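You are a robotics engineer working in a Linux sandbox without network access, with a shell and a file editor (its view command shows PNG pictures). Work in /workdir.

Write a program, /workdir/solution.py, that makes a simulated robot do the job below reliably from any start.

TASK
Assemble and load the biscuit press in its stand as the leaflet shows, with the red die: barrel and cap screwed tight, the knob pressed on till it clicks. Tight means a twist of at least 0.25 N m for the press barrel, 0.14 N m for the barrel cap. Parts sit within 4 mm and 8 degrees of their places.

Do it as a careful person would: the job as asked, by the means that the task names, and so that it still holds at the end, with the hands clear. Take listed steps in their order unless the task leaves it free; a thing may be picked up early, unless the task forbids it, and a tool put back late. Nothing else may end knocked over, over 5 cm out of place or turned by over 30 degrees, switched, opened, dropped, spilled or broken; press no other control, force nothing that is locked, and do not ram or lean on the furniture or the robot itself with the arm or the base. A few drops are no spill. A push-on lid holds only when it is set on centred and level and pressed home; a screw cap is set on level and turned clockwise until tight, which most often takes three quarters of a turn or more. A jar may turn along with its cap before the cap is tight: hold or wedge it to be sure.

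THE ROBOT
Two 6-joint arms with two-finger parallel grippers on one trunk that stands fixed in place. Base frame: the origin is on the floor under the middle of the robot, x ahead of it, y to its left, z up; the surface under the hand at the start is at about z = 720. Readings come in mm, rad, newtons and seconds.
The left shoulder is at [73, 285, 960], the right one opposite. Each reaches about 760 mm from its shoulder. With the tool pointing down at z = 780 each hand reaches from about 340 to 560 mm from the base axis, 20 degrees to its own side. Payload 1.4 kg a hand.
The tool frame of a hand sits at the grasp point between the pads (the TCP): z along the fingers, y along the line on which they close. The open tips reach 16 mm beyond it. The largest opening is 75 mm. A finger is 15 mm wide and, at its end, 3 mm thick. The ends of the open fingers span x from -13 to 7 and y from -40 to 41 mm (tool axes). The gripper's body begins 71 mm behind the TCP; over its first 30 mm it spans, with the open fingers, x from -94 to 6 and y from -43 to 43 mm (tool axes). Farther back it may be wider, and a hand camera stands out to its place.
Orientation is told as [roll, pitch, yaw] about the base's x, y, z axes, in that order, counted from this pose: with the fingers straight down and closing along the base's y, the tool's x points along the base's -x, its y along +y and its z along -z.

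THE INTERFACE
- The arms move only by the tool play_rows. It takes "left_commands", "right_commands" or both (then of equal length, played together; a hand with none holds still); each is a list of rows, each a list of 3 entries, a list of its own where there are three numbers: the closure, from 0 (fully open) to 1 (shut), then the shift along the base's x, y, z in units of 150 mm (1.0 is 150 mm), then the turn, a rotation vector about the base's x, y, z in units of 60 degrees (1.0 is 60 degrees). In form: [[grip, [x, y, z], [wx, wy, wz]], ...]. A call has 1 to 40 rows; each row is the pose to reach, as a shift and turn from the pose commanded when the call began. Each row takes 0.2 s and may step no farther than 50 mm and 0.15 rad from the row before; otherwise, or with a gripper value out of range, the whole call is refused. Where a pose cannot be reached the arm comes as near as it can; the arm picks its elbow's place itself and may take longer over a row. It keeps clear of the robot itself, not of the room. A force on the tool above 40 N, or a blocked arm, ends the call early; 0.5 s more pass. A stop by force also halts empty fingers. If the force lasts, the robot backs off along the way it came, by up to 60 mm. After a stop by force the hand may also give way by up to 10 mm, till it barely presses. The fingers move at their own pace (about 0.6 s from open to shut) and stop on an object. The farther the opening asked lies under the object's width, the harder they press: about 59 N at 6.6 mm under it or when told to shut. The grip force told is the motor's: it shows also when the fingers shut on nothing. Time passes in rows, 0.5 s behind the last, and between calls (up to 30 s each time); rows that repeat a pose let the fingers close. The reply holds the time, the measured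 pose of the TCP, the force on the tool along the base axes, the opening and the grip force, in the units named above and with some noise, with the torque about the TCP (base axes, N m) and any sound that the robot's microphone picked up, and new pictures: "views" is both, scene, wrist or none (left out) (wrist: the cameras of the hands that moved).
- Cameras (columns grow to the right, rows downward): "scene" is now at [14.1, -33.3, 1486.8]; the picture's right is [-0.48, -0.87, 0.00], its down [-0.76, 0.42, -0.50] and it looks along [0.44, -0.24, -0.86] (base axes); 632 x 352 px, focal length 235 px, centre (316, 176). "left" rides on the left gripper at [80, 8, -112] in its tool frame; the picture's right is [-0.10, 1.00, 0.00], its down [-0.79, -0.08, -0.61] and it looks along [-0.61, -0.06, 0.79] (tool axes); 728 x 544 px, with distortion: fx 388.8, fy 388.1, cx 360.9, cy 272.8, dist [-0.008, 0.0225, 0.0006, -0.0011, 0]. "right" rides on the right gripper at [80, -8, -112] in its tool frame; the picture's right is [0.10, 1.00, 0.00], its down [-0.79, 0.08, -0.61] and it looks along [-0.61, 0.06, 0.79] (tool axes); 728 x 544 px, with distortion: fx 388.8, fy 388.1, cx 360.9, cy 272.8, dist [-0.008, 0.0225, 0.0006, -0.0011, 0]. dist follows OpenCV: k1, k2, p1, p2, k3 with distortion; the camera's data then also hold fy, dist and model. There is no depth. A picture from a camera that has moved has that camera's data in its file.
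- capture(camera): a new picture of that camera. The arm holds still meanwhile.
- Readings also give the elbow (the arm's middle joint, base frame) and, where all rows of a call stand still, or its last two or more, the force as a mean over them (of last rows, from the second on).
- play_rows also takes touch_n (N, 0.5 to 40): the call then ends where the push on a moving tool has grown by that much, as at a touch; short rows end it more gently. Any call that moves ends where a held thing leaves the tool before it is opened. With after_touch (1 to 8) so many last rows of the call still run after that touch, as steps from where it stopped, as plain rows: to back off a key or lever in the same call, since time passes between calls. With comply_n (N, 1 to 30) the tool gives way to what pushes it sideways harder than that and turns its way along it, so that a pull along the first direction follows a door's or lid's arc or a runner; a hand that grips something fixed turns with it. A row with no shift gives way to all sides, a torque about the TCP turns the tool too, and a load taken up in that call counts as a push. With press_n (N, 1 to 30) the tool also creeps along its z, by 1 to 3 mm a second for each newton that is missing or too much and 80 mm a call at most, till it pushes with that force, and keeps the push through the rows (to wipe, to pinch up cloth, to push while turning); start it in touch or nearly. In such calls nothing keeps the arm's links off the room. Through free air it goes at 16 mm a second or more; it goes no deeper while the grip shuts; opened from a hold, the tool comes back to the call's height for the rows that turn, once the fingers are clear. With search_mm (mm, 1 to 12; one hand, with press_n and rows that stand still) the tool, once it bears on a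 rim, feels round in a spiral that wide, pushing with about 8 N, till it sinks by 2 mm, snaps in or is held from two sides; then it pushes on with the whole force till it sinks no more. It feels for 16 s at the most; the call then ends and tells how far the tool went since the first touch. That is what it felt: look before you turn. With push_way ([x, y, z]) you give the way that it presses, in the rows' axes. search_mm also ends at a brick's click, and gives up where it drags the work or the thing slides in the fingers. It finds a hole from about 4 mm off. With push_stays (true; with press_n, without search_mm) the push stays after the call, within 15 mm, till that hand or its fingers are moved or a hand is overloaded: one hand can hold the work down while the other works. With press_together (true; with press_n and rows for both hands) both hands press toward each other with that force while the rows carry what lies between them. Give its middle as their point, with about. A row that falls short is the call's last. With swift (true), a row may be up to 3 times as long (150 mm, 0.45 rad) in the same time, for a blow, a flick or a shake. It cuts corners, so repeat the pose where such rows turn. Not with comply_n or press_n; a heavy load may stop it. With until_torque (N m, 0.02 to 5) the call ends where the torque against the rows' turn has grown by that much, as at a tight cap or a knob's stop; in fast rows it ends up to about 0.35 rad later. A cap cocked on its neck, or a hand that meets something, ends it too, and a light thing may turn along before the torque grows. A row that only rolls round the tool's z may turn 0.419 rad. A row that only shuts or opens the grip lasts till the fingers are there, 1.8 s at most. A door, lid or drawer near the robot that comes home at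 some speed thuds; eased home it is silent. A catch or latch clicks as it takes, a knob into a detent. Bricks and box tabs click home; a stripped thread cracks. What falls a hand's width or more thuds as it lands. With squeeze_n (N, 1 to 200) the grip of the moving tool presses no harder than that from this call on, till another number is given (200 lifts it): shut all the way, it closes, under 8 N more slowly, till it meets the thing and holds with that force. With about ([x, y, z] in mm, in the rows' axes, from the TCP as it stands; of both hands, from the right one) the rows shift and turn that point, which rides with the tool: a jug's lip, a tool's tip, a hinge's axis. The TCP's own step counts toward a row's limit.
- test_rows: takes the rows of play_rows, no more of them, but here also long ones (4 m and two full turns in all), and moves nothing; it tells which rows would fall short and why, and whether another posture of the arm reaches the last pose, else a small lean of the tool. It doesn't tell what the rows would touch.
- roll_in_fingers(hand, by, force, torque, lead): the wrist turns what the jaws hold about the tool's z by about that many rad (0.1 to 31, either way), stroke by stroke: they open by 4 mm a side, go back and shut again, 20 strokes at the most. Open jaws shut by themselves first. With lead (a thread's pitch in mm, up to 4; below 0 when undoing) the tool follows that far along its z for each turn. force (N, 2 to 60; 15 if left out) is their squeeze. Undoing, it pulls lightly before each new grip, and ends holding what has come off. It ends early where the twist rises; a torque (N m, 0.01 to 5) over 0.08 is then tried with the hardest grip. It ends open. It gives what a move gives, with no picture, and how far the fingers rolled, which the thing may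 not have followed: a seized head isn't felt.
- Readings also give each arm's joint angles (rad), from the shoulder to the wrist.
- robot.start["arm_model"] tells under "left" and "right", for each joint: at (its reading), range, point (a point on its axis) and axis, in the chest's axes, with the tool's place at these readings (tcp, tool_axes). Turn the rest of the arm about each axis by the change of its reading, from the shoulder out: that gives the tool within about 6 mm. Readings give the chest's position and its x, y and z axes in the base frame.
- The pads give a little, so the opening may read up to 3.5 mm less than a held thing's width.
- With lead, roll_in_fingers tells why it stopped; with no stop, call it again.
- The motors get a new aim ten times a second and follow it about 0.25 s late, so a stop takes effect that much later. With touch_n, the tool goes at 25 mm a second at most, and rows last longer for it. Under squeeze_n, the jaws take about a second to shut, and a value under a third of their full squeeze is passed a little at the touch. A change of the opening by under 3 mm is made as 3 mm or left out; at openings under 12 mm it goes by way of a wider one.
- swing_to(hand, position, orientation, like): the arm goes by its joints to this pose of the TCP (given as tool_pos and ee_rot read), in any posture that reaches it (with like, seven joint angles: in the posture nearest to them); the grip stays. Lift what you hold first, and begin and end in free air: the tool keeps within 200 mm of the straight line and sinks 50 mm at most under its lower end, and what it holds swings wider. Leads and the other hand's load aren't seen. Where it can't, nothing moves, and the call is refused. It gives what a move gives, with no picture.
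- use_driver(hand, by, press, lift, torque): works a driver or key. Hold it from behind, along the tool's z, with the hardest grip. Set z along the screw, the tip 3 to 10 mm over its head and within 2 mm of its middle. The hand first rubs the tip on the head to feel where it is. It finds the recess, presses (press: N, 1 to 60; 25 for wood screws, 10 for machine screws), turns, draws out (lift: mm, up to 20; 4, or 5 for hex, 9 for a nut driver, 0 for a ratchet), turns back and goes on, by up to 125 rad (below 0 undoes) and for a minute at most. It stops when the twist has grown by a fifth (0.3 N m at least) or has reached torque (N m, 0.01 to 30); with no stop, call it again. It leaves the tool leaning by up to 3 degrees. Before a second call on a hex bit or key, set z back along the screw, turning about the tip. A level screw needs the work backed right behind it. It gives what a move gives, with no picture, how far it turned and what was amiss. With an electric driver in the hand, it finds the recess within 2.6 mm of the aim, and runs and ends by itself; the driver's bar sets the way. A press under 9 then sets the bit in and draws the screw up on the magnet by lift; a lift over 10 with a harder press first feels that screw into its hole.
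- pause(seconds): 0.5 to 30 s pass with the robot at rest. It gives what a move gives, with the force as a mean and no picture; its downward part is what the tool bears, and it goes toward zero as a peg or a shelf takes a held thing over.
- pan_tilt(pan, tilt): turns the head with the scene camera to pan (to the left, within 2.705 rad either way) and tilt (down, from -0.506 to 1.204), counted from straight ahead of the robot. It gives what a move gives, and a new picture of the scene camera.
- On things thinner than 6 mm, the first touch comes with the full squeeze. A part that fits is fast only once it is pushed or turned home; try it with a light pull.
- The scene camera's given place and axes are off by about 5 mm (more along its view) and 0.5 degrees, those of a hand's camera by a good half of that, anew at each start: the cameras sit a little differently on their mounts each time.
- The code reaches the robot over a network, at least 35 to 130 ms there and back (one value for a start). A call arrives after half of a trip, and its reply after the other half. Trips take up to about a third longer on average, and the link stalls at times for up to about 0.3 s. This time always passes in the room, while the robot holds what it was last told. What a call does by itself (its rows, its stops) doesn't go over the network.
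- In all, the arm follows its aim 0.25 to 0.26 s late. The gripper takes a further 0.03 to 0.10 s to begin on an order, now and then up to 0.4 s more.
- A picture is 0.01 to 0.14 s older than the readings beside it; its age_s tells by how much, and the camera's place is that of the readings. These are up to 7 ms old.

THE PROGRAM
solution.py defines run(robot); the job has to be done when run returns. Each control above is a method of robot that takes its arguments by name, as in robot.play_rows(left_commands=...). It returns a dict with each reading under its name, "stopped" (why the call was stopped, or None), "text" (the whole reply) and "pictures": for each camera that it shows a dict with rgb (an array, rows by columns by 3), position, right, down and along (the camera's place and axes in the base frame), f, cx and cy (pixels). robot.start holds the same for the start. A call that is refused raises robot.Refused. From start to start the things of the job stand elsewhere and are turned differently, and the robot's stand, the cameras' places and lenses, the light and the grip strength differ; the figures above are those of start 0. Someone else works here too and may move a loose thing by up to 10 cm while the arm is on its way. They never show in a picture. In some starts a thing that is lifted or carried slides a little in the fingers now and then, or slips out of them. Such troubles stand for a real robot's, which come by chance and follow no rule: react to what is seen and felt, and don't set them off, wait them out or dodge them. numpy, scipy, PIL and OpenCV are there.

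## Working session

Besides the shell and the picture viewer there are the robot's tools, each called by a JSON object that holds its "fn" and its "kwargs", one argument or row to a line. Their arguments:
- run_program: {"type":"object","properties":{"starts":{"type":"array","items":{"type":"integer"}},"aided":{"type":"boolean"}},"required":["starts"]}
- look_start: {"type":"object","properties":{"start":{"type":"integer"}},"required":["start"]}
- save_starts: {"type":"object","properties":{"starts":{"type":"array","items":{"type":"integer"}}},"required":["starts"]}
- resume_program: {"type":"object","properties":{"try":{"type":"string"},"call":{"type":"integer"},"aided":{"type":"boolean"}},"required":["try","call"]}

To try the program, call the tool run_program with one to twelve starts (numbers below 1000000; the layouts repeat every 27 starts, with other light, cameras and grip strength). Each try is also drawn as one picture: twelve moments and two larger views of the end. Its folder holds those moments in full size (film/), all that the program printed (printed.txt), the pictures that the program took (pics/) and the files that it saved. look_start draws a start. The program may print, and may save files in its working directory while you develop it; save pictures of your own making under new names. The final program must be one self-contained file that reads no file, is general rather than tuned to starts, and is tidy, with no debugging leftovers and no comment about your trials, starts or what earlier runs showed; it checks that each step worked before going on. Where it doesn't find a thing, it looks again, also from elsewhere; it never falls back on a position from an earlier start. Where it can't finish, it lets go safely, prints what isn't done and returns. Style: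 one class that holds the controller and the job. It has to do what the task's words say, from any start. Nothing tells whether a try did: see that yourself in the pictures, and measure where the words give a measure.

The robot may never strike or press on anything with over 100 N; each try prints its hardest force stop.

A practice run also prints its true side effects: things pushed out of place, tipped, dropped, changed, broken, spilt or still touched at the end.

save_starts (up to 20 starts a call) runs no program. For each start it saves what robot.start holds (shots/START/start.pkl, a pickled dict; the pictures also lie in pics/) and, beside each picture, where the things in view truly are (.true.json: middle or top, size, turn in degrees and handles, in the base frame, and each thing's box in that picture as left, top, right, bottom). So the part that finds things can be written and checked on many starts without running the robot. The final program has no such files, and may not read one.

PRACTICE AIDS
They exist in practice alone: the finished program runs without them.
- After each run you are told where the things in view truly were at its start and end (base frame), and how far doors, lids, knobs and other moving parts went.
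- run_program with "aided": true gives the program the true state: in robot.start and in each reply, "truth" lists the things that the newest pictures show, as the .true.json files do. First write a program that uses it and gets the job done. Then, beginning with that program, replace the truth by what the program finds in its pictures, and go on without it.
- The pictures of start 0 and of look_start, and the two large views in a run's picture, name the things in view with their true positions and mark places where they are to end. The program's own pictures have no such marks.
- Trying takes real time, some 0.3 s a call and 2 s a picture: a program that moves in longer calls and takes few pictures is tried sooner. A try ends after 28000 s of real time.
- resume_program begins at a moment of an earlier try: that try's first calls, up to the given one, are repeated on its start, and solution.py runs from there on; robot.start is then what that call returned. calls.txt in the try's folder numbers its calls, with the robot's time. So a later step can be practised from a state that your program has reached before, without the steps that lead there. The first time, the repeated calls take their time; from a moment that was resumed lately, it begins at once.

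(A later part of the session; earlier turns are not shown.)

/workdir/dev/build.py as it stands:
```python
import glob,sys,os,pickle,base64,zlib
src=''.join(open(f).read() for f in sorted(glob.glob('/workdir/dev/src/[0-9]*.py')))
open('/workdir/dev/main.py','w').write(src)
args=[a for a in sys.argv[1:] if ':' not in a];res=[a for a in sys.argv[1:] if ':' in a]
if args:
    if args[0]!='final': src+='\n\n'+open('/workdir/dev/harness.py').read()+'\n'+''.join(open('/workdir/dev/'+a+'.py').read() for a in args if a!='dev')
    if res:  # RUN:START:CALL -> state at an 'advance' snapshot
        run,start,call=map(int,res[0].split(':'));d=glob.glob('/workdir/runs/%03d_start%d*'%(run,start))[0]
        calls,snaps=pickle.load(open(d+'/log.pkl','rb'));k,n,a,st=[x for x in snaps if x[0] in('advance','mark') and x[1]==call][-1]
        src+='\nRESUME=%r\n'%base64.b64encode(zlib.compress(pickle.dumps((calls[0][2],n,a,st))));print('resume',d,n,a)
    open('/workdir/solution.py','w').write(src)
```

```bash
cd /workdir; python dev/build.py dev; wc -l solution.py; cat dev/src/1_*.py dev/src/2_*.py
```

```text
2152 solution.py
"""Assemble and load the biscuit press: ring, red die, barrel, dough, plunger, cap, knob.

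Every picture is matched against edge models of the parts. One Kalman filter holds the poses
of the parts together with the errors of both arms and of the cameras, so the robot calibrates
itself while it works. Grasps and paths are planned against the filter's world. Lengths are in
mm, angles in rad; a pose is a 4 x 4 matrix, and most helpers also take stacks of poses.
"""
from contextlib import suppress
from functools import cache
from itertools import product
from types import SimpleNamespace as Record

import cv2
import numpy as np
from numpy.linalg import inv, norm, solve
from scipy.spatial import ConvexHull
from scipy.spatial.transform import Rotation

cv2.setNumThreads(1)

DEG = np.pi / 180
X, Y, Z = np.eye(3)
CHANCE = np.random.default_rng(0)


# ---------------------------------------------------------------- poses

def pose(shift=(0, 0, 0), turn=(0, 0, 0)):
    """The pose with this shift and rotation vector."""
    shift, turn = np.broadcast_arrays(np.asarray(shift, float), np.asarray(turn, float))
    out = np.zeros(shift.shape[:-1] + (4, 4))
    matrices = Rotation.from_rotvec(turn.reshape(-1, 3).copy()).as_matrix()
    out[..., :3, :3] = matrices.reshape(shift.shape + (3,))
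    out[..., :3, 3] = shift
    out[..., 3, 3] = 1
    return out


def spin(axis, angle):
    return pose(turn=np.multiply.outer(angle, axis))


def slide(axis, length):
    return pose(np.multiply.outer(length, axis))


def nudge(step):
    """The pose of a six-vector: shift, then rotation vector."""
    return pose(step[..., :3], step[..., 3:])


def twist(frame):
    """The six-vector of a pose; undoes nudge."""
    return np.concatenate([frame[..., :3, 3], Rotation.from_matrix(frame[..., :3, :3]).as_rotvec()], -1)


def carry(frame, points):
    """Points of a frame, expressed in its parent."""
    return points @ frame[..., :3, :3].swapaxes(-1, -2) + frame[..., None, :3, 3]


def adjoint(frame):
    """Matrix that expresses a small motion of a frame in its parent's coordinates."""
    out = np.zeros((6, 6))
    out[:3, :3] = out[3:, 3:] = frame[:3, :3]
    out[:3, 3:] = np.cross(frame[:3, 3], frame[:3, :3].T).T
    return out


def spread(shift, turn):
    """Covariance of a pose from standard deviations in mm and degrees."""
    return np.diag(np.r_[np.ones(3) * shift, np.ones(3) * turn * DEG] ** 2)


def lean(frame):
    """Angle between a frame's z axis and the vertical."""
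    return np.arccos(np.clip(frame[..., 2, 2], -1, 1))


def level(frame, height):
    """The upright pose at this height that is nearest to a pose."""
    return pose((*frame[:2, 3], height), Z * np.arctan2(frame[1, 0], frame[0, 0]))


def pose_gap(first, second):
    """How far poses differ in mm, with a degree counting for about as much as a mm."""
    return norm((first - second)[..., :3, :] * (42, 42, 42, 1), axis=(-2, -1))


def bearing(frame):
    """How far a frame is turned clockwise about the z axis, from -1 rad on."""
    return (np.arctan2(frame[0, 1], frame[0, 0]) + 1) % (2 * np.pi) - 1


def in_steps(start, tools):
    """The poses of a path, with more put in wherever a step would be too long for one row."""
    path = [start]
    for tool in tools:
        move = twist(inv(path[-1]) @ tool)
        count = int(max(norm(move[:3]) / 46, norm(move[3:]) / 0.145)) + 1
        path.extend(path[-1] @ nudge(np.outer(np.arange(1, count + 1) / count, move)))
    return np.array(path[1:])


# ---------------------------------------------------------------- arms

SIDE = {"left": 1, "right": -1}
FINGERS_DOWN = spin(Y, np.pi)
JOINT_OFFSETS = [(0, 0, 0), (20, 0, 0), (0, 0, 264), (245, 0, 60), (0, 0, -74), (0, 0, 0)]
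JOINT_AXES = np.array([Z, Y, Y, Y, X, Z])
JOINT_ZEROS = np.array([0, 0, -np.pi / 2, -np.pi / 2, 0, 0])
JOINT_MIN = np.array([-2.0, -1.535, 0.35, -1.535, -1.535, -2.059])
JOINT_MAX = np.array([2.0, 2.059, 3.054, 1.535, 1.535, 2.059])
JOINT_FLEX = np.array([0, 0.04, 0.02, 0.45, 1.0, 0]) * DEG     # per N m of load
JOINT_GIVE = 1 / np.array([80, 80, 80, 10, 10, 10])             # of the motors, per N m
JOINT_FRICTION = np.array([0.17, 0.42, 0.28, 0.33, 0.22, 0.19]) * DEG     # how far a joint trails its aim
SHOULDER_PLAY = 0.12 * DEG
TOOL = pose((-44, 0, -166.3)) @ FINGERS_DOWN
LINK_MASSES = [(1, (0, 0, 132), 1.5), (2, (122, 0, 30), 1.0), (3, (0, 0, -37), 0.8),
               (5, (0, 0, -41), 0.7), (5, (-124, 0, -55), 0.1)]    # joint, centre, kg


def shoulder(hand):
    return np.array([60, 300.0 * SIDE[hand], 960])


def joint_frames(hand, joints, errors=None):
    """Poses of the six joints after their turns; errors are extra poses ahead of each joint."""
    frame, frames = pose(shoulder(hand)), []
    for j in range(6):
        frame = frame @ pose(JOINT_OFFSETS[j])
        if errors is not None:
            frame = frame @ errors[j]
        frame = frame @ spin(JOINT_AXES[j], joints[..., j] + JOINT_ZEROS[j])
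        frames.append(frame)
    return frames


def forward(hand, joints):
    """Tool pose of the ideal arm, as the robot reads and is commanded."""
    return joint_frames(hand, joints)[-1] @ TOOL


def backward(hand, tool):
    """Joint angles of the ideal arm for a tool pose; out of reach, the elbow leaves its range."""
    flange = tool @ inv(TOOL)
    wrist = flange[..., :3, 3] - shoulder(hand)
    swing = np.arctan2(wrist[..., 1], wrist[..., 0])
    rest = spin(Z, -swing) @ flange
    pitch = np.arctan2(rest[..., 0, 2], rest[..., 2, 2])
    out = np.hypot(wrist[..., 0], wrist[..., 1]) - 20 + 74 * np.sin(pitch)
    up = wrist[..., 2] + 74 * np.cos(pitch)
    upper, fore = 264, np.hypot(245, 60)
    bend = np.arccos(np.clip((out**2 + up**2 - upper**2 - fore**2) / (2 * upper * fore), -1, 1))
    lift = np.arctan2(out, up) - np.arctan2(fore * np.sin(bend), upper + fore * np.cos(bend))
    elbow = bend + np.arctan2(60, 245)
    return np.stack([swing, lift, elbow, pitch + np.pi - lift - elbow,
                     np.arcsin(np.clip(-rest[..., 1, 2], -1, 1)),
                     np.arctan2(rest[..., 1, 0], rest[..., 1, 1])], -1)


def joint_room(joints):
    """Angle left to the nearest joint limit."""
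    return np.minimum(joints - JOINT_MIN, JOINT_MAX - joints).min(-1)


def stretch(joints):
    """From 0 to 1 as the elbow straightens; near full reach the readings are far less true."""
    return np.clip((0.95 - joints[..., 2]) / 0.6, 0, 1)


def jacobian(hand, joints, point):
    """Per joint: how its turn moves a point of the tool (m) and turns the tool."""
    frames = np.array(joint_frames(hand, joints))
    axes = (frames[:, :3, :3] @ JOINT_AXES[:, :, None])[:, :, 0]
    return np.c_[np.cross(axes, point - frames[:, :3, 3]) / 1000, axes]


def sag(hand, joints):
    """How far the arm's own weight bends each joint beyond its reading."""
    frames, torque = joint_frames(hand, joints), np.zeros(np.shape(joints))
    for link, centre, mass in LINK_MASSES:
        centre = frames[link][..., :3, :] @ (*centre, 1)
        for j in range(1, link + 1):
            arm, axis = centre - frames[j][..., :3, 3], frames[j][..., :3, :3] @ JOINT_AXES[j]
            torque[..., j] += 9.81e-3 * mass * (arm[..., 0] * axis[..., 1] - arm[..., 1] * axis[..., 0])
    return torque * JOINT_FLEX


def finger_hulls(width):
    """Corner points of the convex pieces of the gripper, in the tool frame."""
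    tip = [(5.5, 0, 16), (5.9, 2.6, 16.3), (-8.2, 0, 15), (-8.2, 2.6, 15)]
    middle = [(6, 0, -11.5), (6.1, 7.4, -11.5), (-31, 0, -11.5), (-31, 4, -11.5)]
    root = [(6.4, 0, -50), (6.4, 23.2, -50), (-64, 0, -50), (-64, 20, -50)]
    plate = list(product((-94, 9), (-3, 25), (-72, -60)))
    pieces = [(np.array(piece, float) + (0, width / 2, 0)) * (1, side, 1)
              for piece in (tip + middle, middle + root, root + plate) for side in (1, -1)]
    return pieces + [np.array(list(product((-94, 9), (-44, 44), (-101, -60))), float)]


def hand_balls(width):
    """Balls (x, y, z, radius) that fill the gripper, its camera and the wrist."""
    finger = [(3.7, 1.5, 14.5, 1.7), (-1.5, 1.5, 14.2, 1.7), (-6.6, 1.5, 13.5, 1.7)]
    for z, thick, back in ((8, 4, -14), (0, 5.4, -21), (-11, 7.4, -31), (-23, 12, -41),
                           (-36, 17, -52), (-52, 23, -68)):
        finger += [(x, thick / 2, z, thick / 2) for x in np.linspace(6 - thick / 2, back + thick / 2, 4)]
    finger += [(x, y, -68, 7) for x in np.linspace(-88, 3, 6) for y in (2, 18)]
    finger = np.array(finger) + (0, width / 2, 0, 0)
    body = [(x, y, -80, 16) for x in np.linspace(-80, -8, 4) for y in (-29, 0, 29)]
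    body += [(-44, 0, -120, 42), (-44, 0, -166, 42), (20, 0, -119, 15), (50, 0, -119, 15)]
    body += [(85, y, -118.5, 17) for y in (-8, 8)]
    return np.vstack([finger, finger * (1, -1, 1, 1), body])


def forearm(frames):
    """Centres of balls along the forearm, and in the motor that stands out from the wrist."""
    elbow, wrist = frames[2][..., None, :3, 3], frames[3][..., None, :3, 3]
    motor = carry(frames[3], np.array([[68.0, 0, -74]]))
    return np.concatenate([wrist + np.linspace(0, 1, 5)[:, None] * (elbow - wrist), motor], -2)


def other_hand(hand):
    return "left" if hand == "right" else "right"


def between(route, *counts):
    """Postures along the legs of a route, so many on each leg."""
    counts = np.broadcast_to(counts, len(route) - 1)
    return np.vstack([np.linspace(a, b, n, endpoint=False) for a, b, n in zip(route, route[1:], counts)] + [route[-1]])


# ---------------------------------------------------------------- models

BOARD_TOP, TABLE_TOP = 730.0, 720.0
BOARD_HALF, STAND_HALF = np.array([(360.0, 140.0), (75.0, 55.0)])


def outline(corners, z):
    """The sides of a level polygon as line segments."""
    return [((*a, z), (*b, z)) for a, b in zip(corners, np.roll(corners, -1, 0))]


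def rectangle(x0, x1, y0, y1):
    return [(x0, y0), (x1, y0), (x1, y1), (x0, y1)]


def prism(corners, z0, z1):
    return [(*corner, z) for corner in corners for z in (z0, z1)]


def rings(*circles, count=8):
    """Points on level circles (radius, z) round the z axis."""
    angles = np.arange(count) * 2 * np.pi / count
    return np.vstack([np.c_[r * np.cos(angles), r * np.sin(angles), np.full(count, z)] for r, z in circles])


def along(lines, step):
    """Points and tangents spaced along line segments."""
    points, tangents = [np.zeros((0, 3))], [np.zeros((0, 3))]
    for a, b in np.array(lines, float):
        count = max(1, int(norm(b - a) / step))
        points.append(a + np.outer((np.arange(count) + 0.5) / count, b - a))
        tangents.append(np.tile((b - a) / norm(b - a), (count, 1)))
    return np.vstack(points), np.vstack(tangents)


def model(circles=(), lines=(), walls=(), tubes=(), hulls=(), tints=(), step=2.0, rests=(0,), side=90, lookalikes=()):
    """A thing in its own frame (z up from its foot).

    circles (r, z), lines (a, b) and the sides of walls (r, z0, z1) show as edges in a picture;
    tubes (inner r, outer r, z0, z1) and convex hulls are its solid; tints pair a colour with
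    points that show it. Its axis may lean by any of its rests (degrees, the usual one first), and
    leans by side when it lies. Moved by one of its lookalikes, it shows nearly the same edges.
    """
    points, tangents = along(lines, step)
    for r, z in circles:
        circle = rings((r, z), count=int(2 * np.pi * r / step))
        points, tangents = np.vstack([points, circle]), np.vstack([tangents, np.cross(Z, circle) / r])
    skin = [rings((r, z0), (r, (z0 + z1) / 2), (r, z1), count=12) for _, r, z0, z1 in tubes]
    skin = np.vstack(skin + [np.array(hull, float) for hull in hulls] or [points])
    planes = [np.unique(ConvexHull(hull).equations.round(5), axis=0) for hull in hulls]
    centre = (skin.min(0) + skin.max(0)) / 2
    return Record(points=points, tangents=tangents, walls=walls, tubes=tubes, planes=planes, tints=tints,
                  skin=skin, centre=centre, size=norm(skin - centre, axis=1).max(), rests=rests, side=side,
                  lookalikes=np.reshape(lookalikes, (-1, 4, 4)))


def board_model():
    top = rectangle(-359.6, 359.6, -139.6, 139.6)
    inner, outer = (along(outline(rectangle(-360 - d, 360 + d, -140 - d, 140 + d), 0), 50)[0] for d in (-14, 12))
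    return model(lines=outline(top, -0.9), hulls=[prism(top, -10, -0.9)], step=6,
                 tints=[("pale", inner), ("dim", outer)])


def stand_model():
    base = rectangle(-74.15, 74.15, -54.4, 54.4)
    block = np.array([(47.8, 4.9), (47.8, 33.7), (10, 33.7), (34.6, 4.9)])
    blocks = [block * signs for signs in product((1, -1), repeat=2)]
    lines = outline(base, 0.5) + outline(base, 15.5)
    lines += [side for corners in blocks for z in (16.55, 28) for side in outline(corners, z)]
    return model(lines=lines, hulls=[prism(base, 0, 15.5)] + [prism(b, 16.55, 28) for b in blocks], step=3,
                 tints=[("dim", np.array(list(product((-65, -30, 30, 65), (-45, -18, 18, 45), (15,)))))])


def ring_model():
    wings = [rectangle(side * 28.5, side * 43.6, -3.7, 3.7) for side in (1, -1)]
    lines = [side for wing in wings for z in (0.3, 15.8) for side in outline(wing, z)[:3]]
    lines += [((*corner, 0.3), (*corner, 15.8)) for wing in wings for corner in wing[1:3]]
    return model(circles=[(28.62, 24.3), (26.33, 24.3), (28.7, 0.3), (18, 5), (25.4, 5)], lines=2 * lines,
                 walls=[(29, 1, 23)], tubes=[(26.3, 28.6, 0.3, 24.3), (18, 28, 0.3, 5)],
                 hulls=[prism(wing, 0.3, 15.8) for wing in wings],
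                 tints=[("steel", rings((27, 12), (20, 3)))], rests=(0, 90, 180),
                 lookalikes=spin(Z, np.arange(15, 180, 15) * DEG))


def die_model(colour):
    return model(circles=[(23.93, 7.9), (23.68, 0.75)], walls=[(24, 2, 6)], tubes=[(0, 23.7, 0, 7.9)],
                 tints=[(colour, rings((20, 6), (4, 8)))])


MODELS = {
    "board": board_model(),
    "stand": stand_model(),
    "green die": die_model("green"),
    "yellow die": die_model("yellow"),
    "die": die_model("red"),
    "knob": model(circles=[(17.5, 25.8), (17.7, 16.2), (11.5, 0.3)], walls=[(17.8, 17, 24), (11.7, 1, 14)],
                  tubes=[(0, 17.5, 16.2, 25.8), (0, 11.5, 0, 16.2), (0, 10, 25.8, 28.5)],
                  tints=[("red", rings((14, 21), (7, 8)))], rests=(0, 70, 90, 180), side=70),
    "dough": model(circles=[(18.6, 69.6), (19.4, 1.2)], walls=[(20, 3, 67)], tubes=[(0, 18.6, 0, 69.6), (0, 19.9, 4, 66)],
                   tints=[("yellow", rings((14, 8), (14, 35), (12, 67), count=6))], rests=(0, 90)),
    "cap": model(circles=[(28.9, 18.7), (28.7, 0.2), (6.9, 19)], walls=[(28.9, 2, 17)],
                 tubes=[(0, 28.7, 0.2, 18.7)], tints=[("dark", rings((24, 5), (20, 15)))], rests=(0, 90, 180)),
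    "barrel": model(circles=[(24.47, 0), (24.47, 99.7), (21.5, 0), (21.5, 99.7), (26.8, 44.9), (26.8, 74.9)],
                    walls=[(24.6, 3, 43), (24.6, 77, 97), (27, 47, 73)],
                    tubes=[(21.5, 24.47, 0, 99.7), (21.5, 26.8, 44.9, 74.9)],
                    tints=[("dark", rings((27, 53), (27, 61), (27, 69), count=18)[np.arange(54) % 18 < 2])], rests=(90, 0, 180),
                    lookalikes=pose(np.outer((100, 120), Z), np.pi * X)),
    "ring": ring_model(),
    "plunger": model(circles=[(20.26, 12.1), (20.5, 0.3), (3, 66.3)], walls=[(20.7, 1, 11), (4.9, 14, 62)],
                     tubes=[(0, 20.26, 0.3, 12.1), (0, 4.9, 12.1, 63), (0, 3, 63, 66.3)],
                     tints=[("steel", rings((16, 8), (1, 45)))], rests=(0, 106), side=106),
}

# The counters behind and to the right of the work table, and what stands on them, in the board's frame.
SURROUNDINGS = model(hulls=[prism(rectangle(-900, 900, 235, 900), -300, 145),
                            prism(rectangle(-900, 900, 285, 900), 0, 420),
                            prism(rectangle(397, 900, -120, 900), 100, 145),
                            prism(rectangle(410, 900, -120, 900), -300, 145),
                            prism(rectangle(460, 900, -120, 900), 0, 220)])

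# The robot's own table and, round the z axis, the foot of an arm.
TRUNK = model(hulls=[prism(rectangle(-200, 165, -445, 445), 760, 866)])
ARM_FOOT = model(tubes=[(0, 62, -100, 52)], circles=[(62, 0)])


def squeezed(shape, axis, width):
    """A soft, round shape that is pressed to this width along an axis of its frame."""
    factor = width / (2 * shape.walls[0][0])
    press = np.eye(3) - (1 - factor) * np.outer(axis, axis)
    return Record(**{**vars(shape), "points": shape.points @ press, "tangents": shape.tangents @ press,
                     "walls": np.array(shape.walls) * (factor, 1, 1),
                     "tubes": np.array(shape.tubes) * (1, factor, 1, 1)})


def finger_model(width):
    """The fingers' edges as their own camera sees them."""
    chains = np.array([[(5.9, 2.6, 16.3), (6.1, 7.4, -11.5), (6.35, 23.2, -50)],
                       [(5, 0, 15.9), (-8.2, 0, 14.8), (-44, 1.6, -28.4)]]) + (0, width / 2, 0)
    return model(lines=[chain[i:i + 2] * (1, side, 1) for chain in chains for i in (0, 1) for side in (1, -1)])


@cache
def hand_model(width):
    """The solid of a gripper with its wrist and its camera, in the tool frame."""
    wrist, camera = product((-86, -2), (-42, 42), (-208, -101)), product((-2, 101), (-22, 22), (-135, -101))
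    return model(hulls=finger_hulls(width) + [list(wrist), list(camera)])


def distance(shape, points):
    """Lower bound of the distance from points (in the shape's frame) to its solid; negative inside."""
    out = np.full(points.shape[:-1], np.inf)
    radius, z = np.hypot(points[..., 0], points[..., 1]), points[..., 2]
    for _, outer, z0, z1 in shape.tubes:
        out = np.minimum(out, np.maximum(radius - outer, np.maximum(z0 - z, z - z1)))
    for planes in shape.planes:
        out = np.minimum(out, (points @ planes[:, :3].T + planes[:, 3]).max(-1))
    return out


def eased(gap, bonus):
    """A gap that counts as wider by up to the bonus, as long as it is a gap."""
    return gap + np.clip(1.5 * gap, 0, bonus)


def hidden(shape, points, eye, skin=0.25):
    """Which of the points the shape hides from the eye; all in the shape's frame."""
    rays, out = eye - points, np.zeros(len(points), bool)
    a = (rays[:, :2] ** 2).sum(1) + 1e-12
    b, c = (points[:, :2] * rays[:, :2]).sum(1), (points[:, :2] ** 2).sum(1)
    with np.errstate(all="ignore"):
        for inner, outer, z0, z1 in shape.tubes:
            ends = (np.array([[z0 + skin], [z1 - skin]]) - points[:, 2]) / rays[:, 2]
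            first, last = np.maximum(ends.min(0), 0), np.minimum(ends.max(0), 1)
            t = np.array([first, last, np.clip(-b / a, first, last)])
            radius = np.sqrt(a * t * t + 2 * b * t + c)
            out |= (first < last) & (radius[2] < outer - skin) & (radius.max(0) > inner + skin * (inner > 0))
        for planes in shape.planes:
            rate = rays @ planes[:, :3].T
            t = -(points @ planes[:, :3].T + planes[:, 3] + skin) / rate
            out |= np.where(rate < 0, t, 0).max(1).clip(0) < np.where(rate >= 0, t, 1).min(1).clip(None, 1)
    return out
```

{"fn": "run_program", "kwargs": {
  "starts": [76,54,55,60,61,63,68,79],
  "aided": true
}}

```text
start 76: the program ran to its end; ended at 1114 s after 464 calls; force stops 0; side effects: press knob is still touched; picture: runs/033_start76/film.png
truly, at the start (base frame, mm): press stand middle [501.0, 74.0, 744.0], turned 120.0 degrees; winged nose ring middle [306.0, 123.0, 742.0], turned 126.0 degrees; flower die middle [363.0, 32.0, 734.0], turned 167.0 degrees; dough log middle [438.0, -51.0, 765.0], turned -60.0 degrees; plunger middle [549.0, -164.0, 763.0], turned -26.0 degrees; press barrel middle [590.0, -26.0, 757.0], turned 126.0 degrees; barrel cap middle [636.0, 149.0, 739.0], turned 132.0 degrees; plunger knob middle [754.0, -128.0, 744.0], turned -98.0 degrees; clover die middle [319.0, 283.0, 734.0], turned -47.0 degrees; white prep board middle [497.0, 87.0, 725.0], turned -47.0 degrees; ring die middle [394.0, 320.0, 734.0], turned -47.0 degrees; green prep board middle [537.0, 113.0, 590.0], turned -45.0 degrees
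truly, at the end (base frame, mm): press stand middle [501.0, 74.0, 744.0], turned 119.0 degrees; winged nose ring middle [501.0, 74.0, 758.0], turned 119.0 degrees; plunger middle [501.0, 74.0, 877.0], turned -48.0 degrees; press barrel middle [501.0, 74.0, 809.0], turned -130.0 degrees; barrel cap middle [501.0, 74.0, 857.0], turned -84.0 degrees; plunger knob middle [752.0, -128.0, 768.0], turned -98.0 degrees; cooking apple middle [921.0, -235.0, 666.0], turned 47.0 degrees; cooking apple middle [845.0, -321.0, 666.0], turned 37.0 degrees; sugared doughnut middle [917.0, -312.0, 888.0]; clover die middle [319.0, 283.0, 734.0], turned -47.0 degrees; ring die middle [394.0, 320.0, 734.0], turned -47.0 degrees; sugared doughnut middle [984.0, -248.0, 888.0]; cooking apple basket middle [974.0, -324.0, 669.0], slid to 0.0 (shut 0.0, open 250.0); cooking apple middle [917.0, -381.0, 666.0], turned 16.0 degrees; cooking apple middle [990.0, -309.0, 666.0], turned 61.0 degrees; doughnut tray middle [993.0, -322.0, 878.0], turned -45.0 degrees
truly, parts that move: pasta roller crank turns from 0 (shut) to 360 (open) degrees: -0 at the start, -0 to -0 on the way, -0 at the end; cooking apple basket slides from 0 (shut) to 250 (open) mm: 0 at the start, 0 to 0 on the way, 0 at the end
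Not done: fitting the knob (there is no room to put the knob down).
The hands could not be taken clear (there is no room to put the knob down).

start 54: the program ran to its end; ended at 1179 s after 499 calls; force stops 0; side effects: none; picture: runs/033_start54/film.png
truly, at the start (base frame, mm): press stand middle [442.0, -84.0, 744.0], turned -93.0 degrees; winged nose ring middle [384.0, 39.0, 742.0], turned 2.0 degrees; flower die middle [336.0, 129.0, 734.0], turned 169.0 degrees; dough log middle [389.0, -201.0, 765.0], turned -147.0 degrees; plunger middle [325.0, -392.0, 763.0], turned -177.0 degrees; press barrel middle [561.0, -61.0, 757.0], turned -162.0 degrees; barrel cap middle [488.0, -455.0, 737.0], turned -56.0 degrees; plunger knob middle [525.0, -244.0, 744.0], turned -163.0 degrees; clover die middle [479.0, 179.0, 734.0], turned -93.0 degrees; white prep board middle [462.0, -85.0, 725.0], turned -93.0 degrees; ring die middle [558.0, 151.0, 734.0], turned -93.0 degrees; cooking apple middle [421.0, -624.0, 666.0], turned -8.0 degrees
truly, at the end (base frame, mm): press stand middle [442.0, -84.0, 744.0], turned -93.0 degrees; winged nose ring middle [442.0, -83.0, 758.0], turned 88.0 degrees; plunger middle [442.0, -84.0, 862.0], turned 155.0 degrees; press barrel middle [442.0, -83.0, 809.0], turned 40.0 degrees; barrel cap middle [442.0, -83.0, 857.0], turned 166.0 degrees; plunger knob middle [442.0, -84.0, 898.0], turned -69.0 degrees; clover die middle [479.0, 180.0, 734.0], turned -93.0 degrees; sugared doughnut middle [478.0, -669.0, 888.0]; ring die middle [558.0, 151.0, 734.0], turned -93.0 degrees; sugared doughnut middle [570.0, -671.0, 888.0]; white prep board middle [462.0, -85.0, 725.0], turned -93.0 degrees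; cooking apple middle [421.0, -624.0, 666.0], turned -8.0 degrees
truly, parts that move: pasta roller crank turns from 0 (shut) to 360 (open) degrees: -0 at the start, -0 to -0 on the way, -0 at the end; cooking apple basket slides from 0 (shut) to 250 (open) mm: 0 at the start, 0 to 0 on the way, 0 at the end

start 55: the program ran to its end; ended at 1119 s after 494 calls; force stops 0; side effects: none; picture: runs/033_start55/film.png
truly, at the start (base frame, mm): press stand middle [296.0, -8.0, 744.0], turned -167.0 degrees; winged nose ring middle [313.0, 127.0, 742.0], turned -9.0 degrees; flower die middle [426.0, 102.0, 734.0], turned -98.0 degrees; dough log middle [467.0, 24.0, 765.0], turned -104.0 degrees; plunger middle [304.0, -336.0, 763.0], turned 12.0 degrees; press barrel middle [196.0, 217.0, 751.0], turned -117.0 degrees; barrel cap middle [217.0, -135.0, 738.0], turned -98.0 degrees; plunger knob middle [501.0, -329.0, 744.0], turned -105.0 degrees; clover die middle [360.0, 222.0, 734.0], turned -89.0 degrees; white prep board middle [361.0, -43.0, 725.0], turned -89.0 degrees; ring die middle [441.0, 199.0, 734.0], turned -89.0 degrees; sugared doughnut middle [378.0, -619.0, 888.0]; pasta roller crank middle [703.0, -295.0, 928.0], turned to -0.0 degrees (shut 0.0, open 360.0); sugared doughnut middle [470.0, -621.0, 888.0]
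truly, at the end (base frame, mm): press stand middle [296.0, -8.0, 744.0], turned -168.0 degrees; winged nose ring middle [296.0, -8.0, 758.0], turned 12.0 degrees; plunger middle [295.0, -8.0, 862.0], turned -23.0 degrees; press barrel middle [296.0, -8.0, 809.0], turned -141.0 degrees; barrel cap middle [296.0, -8.0, 857.0], turned 119.0 degrees; plunger knob middle [295.0, -8.0, 898.0], turned -61.0 degrees; sugared doughnut middle [378.0, -619.0, 888.0]; clover die middle [360.0, 222.0, 734.0], turned -89.0 degrees; sugared doughnut middle [470.0, -621.0, 888.0]; ring die middle [441.0, 199.0, 734.0], turned -89.0 degrees; doughnut tray middle [425.0, -680.0, 878.0], turned -90.0 degrees; sugared doughnut middle [380.0, -738.0, 888.0]; cooking apple middle [321.0, -574.0, 666.0], turned -8.0 degrees; cooking apple middle [435.0, -567.0, 666.0], turned 2.0 degrees; sugared doughnut middle [472.0, -738.0, 888.0]; pasta roller crank middle [703.0, -295.0, 928.0], turned to -0.0 degrees (shut 0.0, open 360.0)
truly, parts that move: pasta roller crank turns from 0 (shut) to 360 (open) degrees: -0 at the start, -0 to -0 on the way, -0 at the end

start 60: the program ran to its end; ended at 1963 s after 849 calls; force stops 0; side effects: none; picture: runs/033_start60/film.png
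truly, at the start (base frame, mm): press stand middle [637.0, -131.0, 744.0], turned -167.0 degrees; winged nose ring middle [434.0, -101.0, 742.0], turned -38.0 degrees; flower die middle [374.0, 193.0, 734.0], turned 148.0 degrees; dough log middle [636.0, -259.0, 765.0], turned 38.0 degrees; plunger middle [525.0, -258.0, 763.0], turned 72.0 degrees; press barrel middle [487.0, 2.0, 757.0], turned -27.0 degrees; barrel cap middle [393.0, 76.0, 739.0], turned 103.0 degrees; plunger knob middle [402.0, -249.0, 744.0], turned -171.0 degrees; white prep board middle [512.0, 51.0, 725.0], turned -92.0 degrees; cooking apple middle [471.0, -474.0, 666.0], turned -8.0 degrees; doughnut tray middle [575.0, -580.0, 878.0], turned -90.0 degrees; cooking apple middle [585.0, -467.0, 666.0], turned 2.0 degrees; clover die middle [527.0, 316.0, 734.0], turned -92.0 degrees
truly, at the end (base frame, mm): press stand middle [640.0, -131.0, 744.0], turned -169.0 degrees; winged nose ring middle [640.0, -131.0, 758.0], turned 11.0 degrees; plunger middle [641.0, -131.0, 862.0], turned 150.0 degrees; press barrel middle [640.0, -131.0, 809.0], turned 99.0 degrees; barrel cap middle [640.0, -131.0, 857.0], turned -35.0 degrees; plunger knob middle [641.0, -131.0, 898.0], turned -136.0 degrees; sugared doughnut middle [528.0, -519.0, 888.0]; clover die middle [528.0, 316.0, 734.0], turned -92.0 degrees; doughnut tray middle [575.0, -580.0, 878.0], turned -90.0 degrees; sugared doughnut middle [620.0, -521.0, 888.0]; cooking apple middle [471.0, -474.0, 666.0], turned -8.0 degrees; ring die middle [607.0, 288.0, 734.0], turned -92.0 degrees; cooking apple middle [479.0, -567.0, 666.0], turned -29.0 degrees
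truly, parts that move: pasta roller crank turns from 0 (shut) to 360 (open) degrees: -0 at the start, -0 to -0 on the way, -0 at the end; pasta roller front roll turns from 0 (shut) to 360 (open) degrees: 0 at the start, 0 to 0 on the way, 0 at the end; pasta roller back roll turns from 0 (shut) to 360 (open) degrees: -0 at the start, -0 to -0 on the way, -0 at the end; cooking apple basket slides from 0 (shut) to 250 (open) mm: 0 at the start, 0 to 0 on the way, 0 at the end

start 61: the program ran to its end; ended at 1405 s after 628 calls; force stops 0; side effects: none; picture: runs/033_start61/film.png
truly, at the start (base frame, mm): press stand middle [587.0, 52.0, 744.0], turned -161.0 degrees; winged nose ring middle [440.0, 228.0, 742.0], turned -85.0 degrees; flower die middle [382.0, 60.0, 734.0], turned 24.0 degrees; dough log middle [587.0, -148.0, 765.0], turned -35.0 degrees; plunger middle [540.0, -308.0, 763.0], turned 112.0 degrees; press barrel middle [369.0, 357.0, 757.0], turned -34.0 degrees; barrel cap middle [430.0, -270.0, 739.0], turned -63.0 degrees; plunger knob middle [354.0, -175.0, 744.0], turned -105.0 degrees; white prep board middle [479.0, 47.0, 725.0], turned -91.0 degrees; clover die middle [487.0, 312.0, 734.0], turned -91.0 degrees; sugared doughnut middle [478.0, -519.0, 888.0]; ring die middle [567.0, 286.0, 734.0], turned -91.0 degrees
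truly, at the end (base frame, mm): press stand middle [588.0, 51.0, 744.0], turned -161.0 degrees; winged nose ring middle [588.0, 50.0, 758.0], turned -162.0 degrees; plunger middle [588.0, 50.0, 862.0], turned -150.0 degrees; press barrel middle [588.0, 51.0, 809.0], turned -48.0 degrees; barrel cap middle [588.0, 51.0, 857.0], turned 157.0 degrees; plunger knob middle [588.0, 50.0, 898.0], turned -82.0 degrees; sugared doughnut middle [478.0, -519.0, 888.0]; clover die middle [488.0, 312.0, 734.0], turned -91.0 degrees; sugared doughnut middle [570.0, -521.0, 888.0]; doughnut tray middle [525.0, -580.0, 878.0], turned -90.0 degrees; sugared doughnut middle [480.0, -638.0, 888.0]; cooking apple middle [421.0, -474.0, 666.0], turned -8.0 degrees; ring die middle [567.0, 286.0, 734.0], turned -91.0 degrees; sugared doughnut middle [571.0, -638.0, 888.0]; cooking apple middle [429.0, -567.0, 666.0], turned -29.0 degrees; cooking apple middle [535.0, -467.0, 666.0], turned 2.0 degrees
truly, parts that move: pasta roller crank turns from 0 (shut) to 360 (open) degrees: -0 at the start, -0 to -0 on the way, -0 at the end; pasta roller front roll turns from 0 (shut) to 360 (open) degrees: 0 at the start, 0 to 0 on the way, 0 at the end; cooking apple basket slides from 0 (shut) to 250 (open) mm: 0 at the start, 0 to 0 on the way, 0 at the end; pasta roller back roll turns from 0 (shut) to 360 (open) degrees: -0 at the start, -0 to -0 on the way, -0 at the end

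start 63: the program ran to its end; ended at 3260 s after 1534 calls; force stops 0; side effects: none; picture: runs/033_start63/film.png
truly, at the start (base frame, mm): press stand middle [284.0, -99.0, 744.0], turned -75.0 degrees; winged nose ring middle [456.0, 29.0, 742.0], turned -168.0 degrees; flower die middle [269.0, 323.0, 734.0], turned 71.0 degrees; dough log middle [476.0, -225.0, 765.0], turned -14.0 degrees; plunger middle [504.0, -114.0, 763.0], turned -14.0 degrees; press barrel middle [489.0, 165.0, 757.0], turned 150.0 degrees; barrel cap middle [316.0, -304.0, 739.0], turned 4.0 degrees; plunger knob middle [402.0, -292.0, 744.0], turned 53.0 degrees; white prep board middle [371.0, 12.0, 725.0], turned -91.0 degrees; pasta roller crank middle [703.0, -245.0, 928.0], turned to -0.0 degrees (shut 0.0, open 360.0); clover die middle [380.0, 277.0, 734.0], turned -91.0 degrees; ring die middle [460.0, 251.0, 734.0], turned -91.0 degrees; cooking apple middle [435.0, -517.0, 666.0], turned 2.0 degrees; cooking apple middle [321.0, -524.0, 666.0], turned -8.0 degrees; doughnut tray middle [425.0, -630.0, 878.0], turned -90.0 degrees
truly, at the end (base frame, mm): press stand middle [282.0, -99.0, 744.0], turned -75.0 degrees; winged nose ring middle [282.0, -99.0, 758.0], turned 104.0 degrees; plunger middle [282.0, -99.0, 880.0], turned 30.0 degrees; press barrel middle [282.0, -99.0, 809.0], turned -96.0 degrees; barrel cap middle [282.0, -99.0, 857.0], turned -147.0 degrees; plunger knob middle [401.0, -292.0, 744.0], turned 53.0 degrees; sugared doughnut middle [378.0, -569.0, 888.0]; sugared doughnut middle [470.0, -571.0, 888.0]; clover die middle [380.0, 277.0, 734.0], turned -91.0 degrees; doughnut tray middle [425.0, -630.0, 878.0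], turned -90.0 degrees; ring die middle [460.0, 251.0, 734.0], turned -91.0 degrees; sugared doughnut middle [380.0, -688.0, 888.0]; cooking apple middle [321.0, -524.0, 666.0], turned -8.0 degrees; sugared doughnut middle [471.0, -688.0, 888.0]; cooking apple middle [435.0, -517.0, 666.0], turned 2.0 degrees; cooking apple middle [329.0, -617.0, 666.0], turned -29.0 degrees
truly, parts that move: pasta roller crank turns from 0 (shut) to 360 (open) degrees: -0 at the start, -0 to -0 on the way, -0 at the end; cooking apple basket slides from 0 (shut) to 250 (open) mm: 0 at the start, 0 to 0 on the way, 0 at the end; pasta roller front roll turns from 0 (shut) to 360 (open) degrees: 0 at the start, 0 to 0 on the way, 0 at the end; pasta roller back roll turns from 0 (shut) to 360 (open) degrees: -0 at the start, -0 to -0 on the way, -0 at the end
Not done: fitting the knob (it failed at every attempt).

start 68: the program ran to its end; ended at 1261 s after 565 calls; force stops 0; side effects: none; picture: runs/033_start68/film.png
truly, at the start (base frame, mm): press stand middle [444.0, 169.0, 744.0], turned -13.0 degrees; winged nose ring middle [622.0, 108.0, 742.0], turned -8.0 degrees; flower die middle [514.0, 288.0, 734.0], turned -132.0 degrees; dough log middle [477.0, -185.0, 765.0], turned -35.0 degrees; plunger middle [444.0, -257.0, 763.0], turned 163.0 degrees; press barrel middle [601.0, -9.0, 757.0], turned 52.0 degrees; barrel cap middle [613.0, -217.0, 739.0], turned -56.0 degrees; plunger knob middle [383.0, -127.0, 744.0], turned 20.0 degrees; white prep board middle [503.0, 94.0, 725.0], turned -94.0 degrees; clover die middle [528.0, 358.0, 734.0], turned -94.0 degrees; ring die middle [606.0, 327.0, 734.0], turned -94.0 degrees
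truly, at the end (base frame, mm): press stand middle [445.0, 169.0, 744.0], turned -13.0 degrees; winged nose ring middle [444.0, 169.0, 758.0], turned -14.0 degrees; plunger middle [444.0, 169.0, 862.0], turned -150.0 degrees; press barrel middle [444.0, 169.0, 809.0], turned -110.0 degrees; barrel cap middle [444.0, 169.0, 857.0], turned -149.0 degrees; plunger knob middle [444.0, 169.0, 898.0], turned 9.0 degrees; sugared doughnut middle [528.0, -469.0, 888.0]; doughnut tray middle [575.0, -530.0, 878.0], turned -90.0 degrees; clover die middle [528.0, 358.0, 734.0], turned -94.0 degrees; sugared doughnut middle [620.0, -471.0, 888.0]; cooking apple middle [471.0, -424.0, 666.0], turned -8.0 degrees; sugared doughnut middle [622.0, -588.0, 888.0]; cooking apple middle [479.0, -517.0, 666.0], turned -29.0 degrees; ring die middle [606.0, 327.0, 734.0], turned -94.0 degrees; white prep board middle [503.0, 94.0, 725.0], turned -94.0 degrees
truly, parts that move: pasta roller crank turns from 0 (shut) to 360 (open) degrees: -0 at the start, -0 to -0 on the way, -0 at the end; cooking apple basket slides from 0 (shut) to 250 (open) mm: 0 at the start, 0 to 0 on the way, 0 at the end

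start 79: the program ran to its end; ended at 1405 s after 672 calls; force stops 0; side effects: none; picture: runs/033_start79/film.png
truly, at the start (base frame, mm): press stand middle [566.0, -344.0, 744.0], turned 170.0 degrees; winged nose ring middle [355.0, 21.0, 740.0], turned -88.0 degrees; flower die middle [427.0, 218.0, 734.0], turned -65.0 degrees; dough log middle [368.0, -309.0, 765.0], turned 64.0 degrees; plunger middle [373.0, -224.0, 763.0], turned 92.0 degrees; press barrel middle [550.0, 59.0, 757.0], turned -67.0 degrees; barrel cap middle [601.0, -145.0, 739.0], turned 107.0 degrees; plunger knob middle [391.0, -144.0, 744.0], turned 30.0 degrees; white prep board middle [505.0, -100.0, 725.0], turned -90.0 degrees; clover die middle [510.0, 165.0, 734.0], turned -90.0 degrees; ring die middle [590.0, 140.0, 734.0], turned -90.0 degrees
truly, at the end (base frame, mm): press stand middle [549.0, -363.0, 744.0], turned 168.0 degrees; winged nose ring middle [549.0, -363.0, 758.0], turned 168.0 degrees; plunger middle [548.0, -363.0, 862.0], turned 100.0 degrees; press barrel middle [549.0, -363.0, 809.0], turned -137.0 degrees; barrel cap middle [549.0, -363.0, 857.0], turned -107.0 degrees; plunger knob middle [548.0, -363.0, 898.0], turned 13.0 degrees; sugared doughnut middle [528.0, -669.0, 888.0]; clover die middle [503.0, 147.0, 734.0], turned -91.0 degrees; white prep board middle [492.0, -118.0, 725.0], turned -91.0 degrees
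truly, parts that move: pasta roller crank turns from 0 (shut) to 360 (open) degrees: -0 at the start, -0 to -0 on the way, -0 at the end; cooking apple basket slides from 0 (shut) to 250 (open) mm: 0 at the start, 0 to 0 on the way, 0 at the end
```

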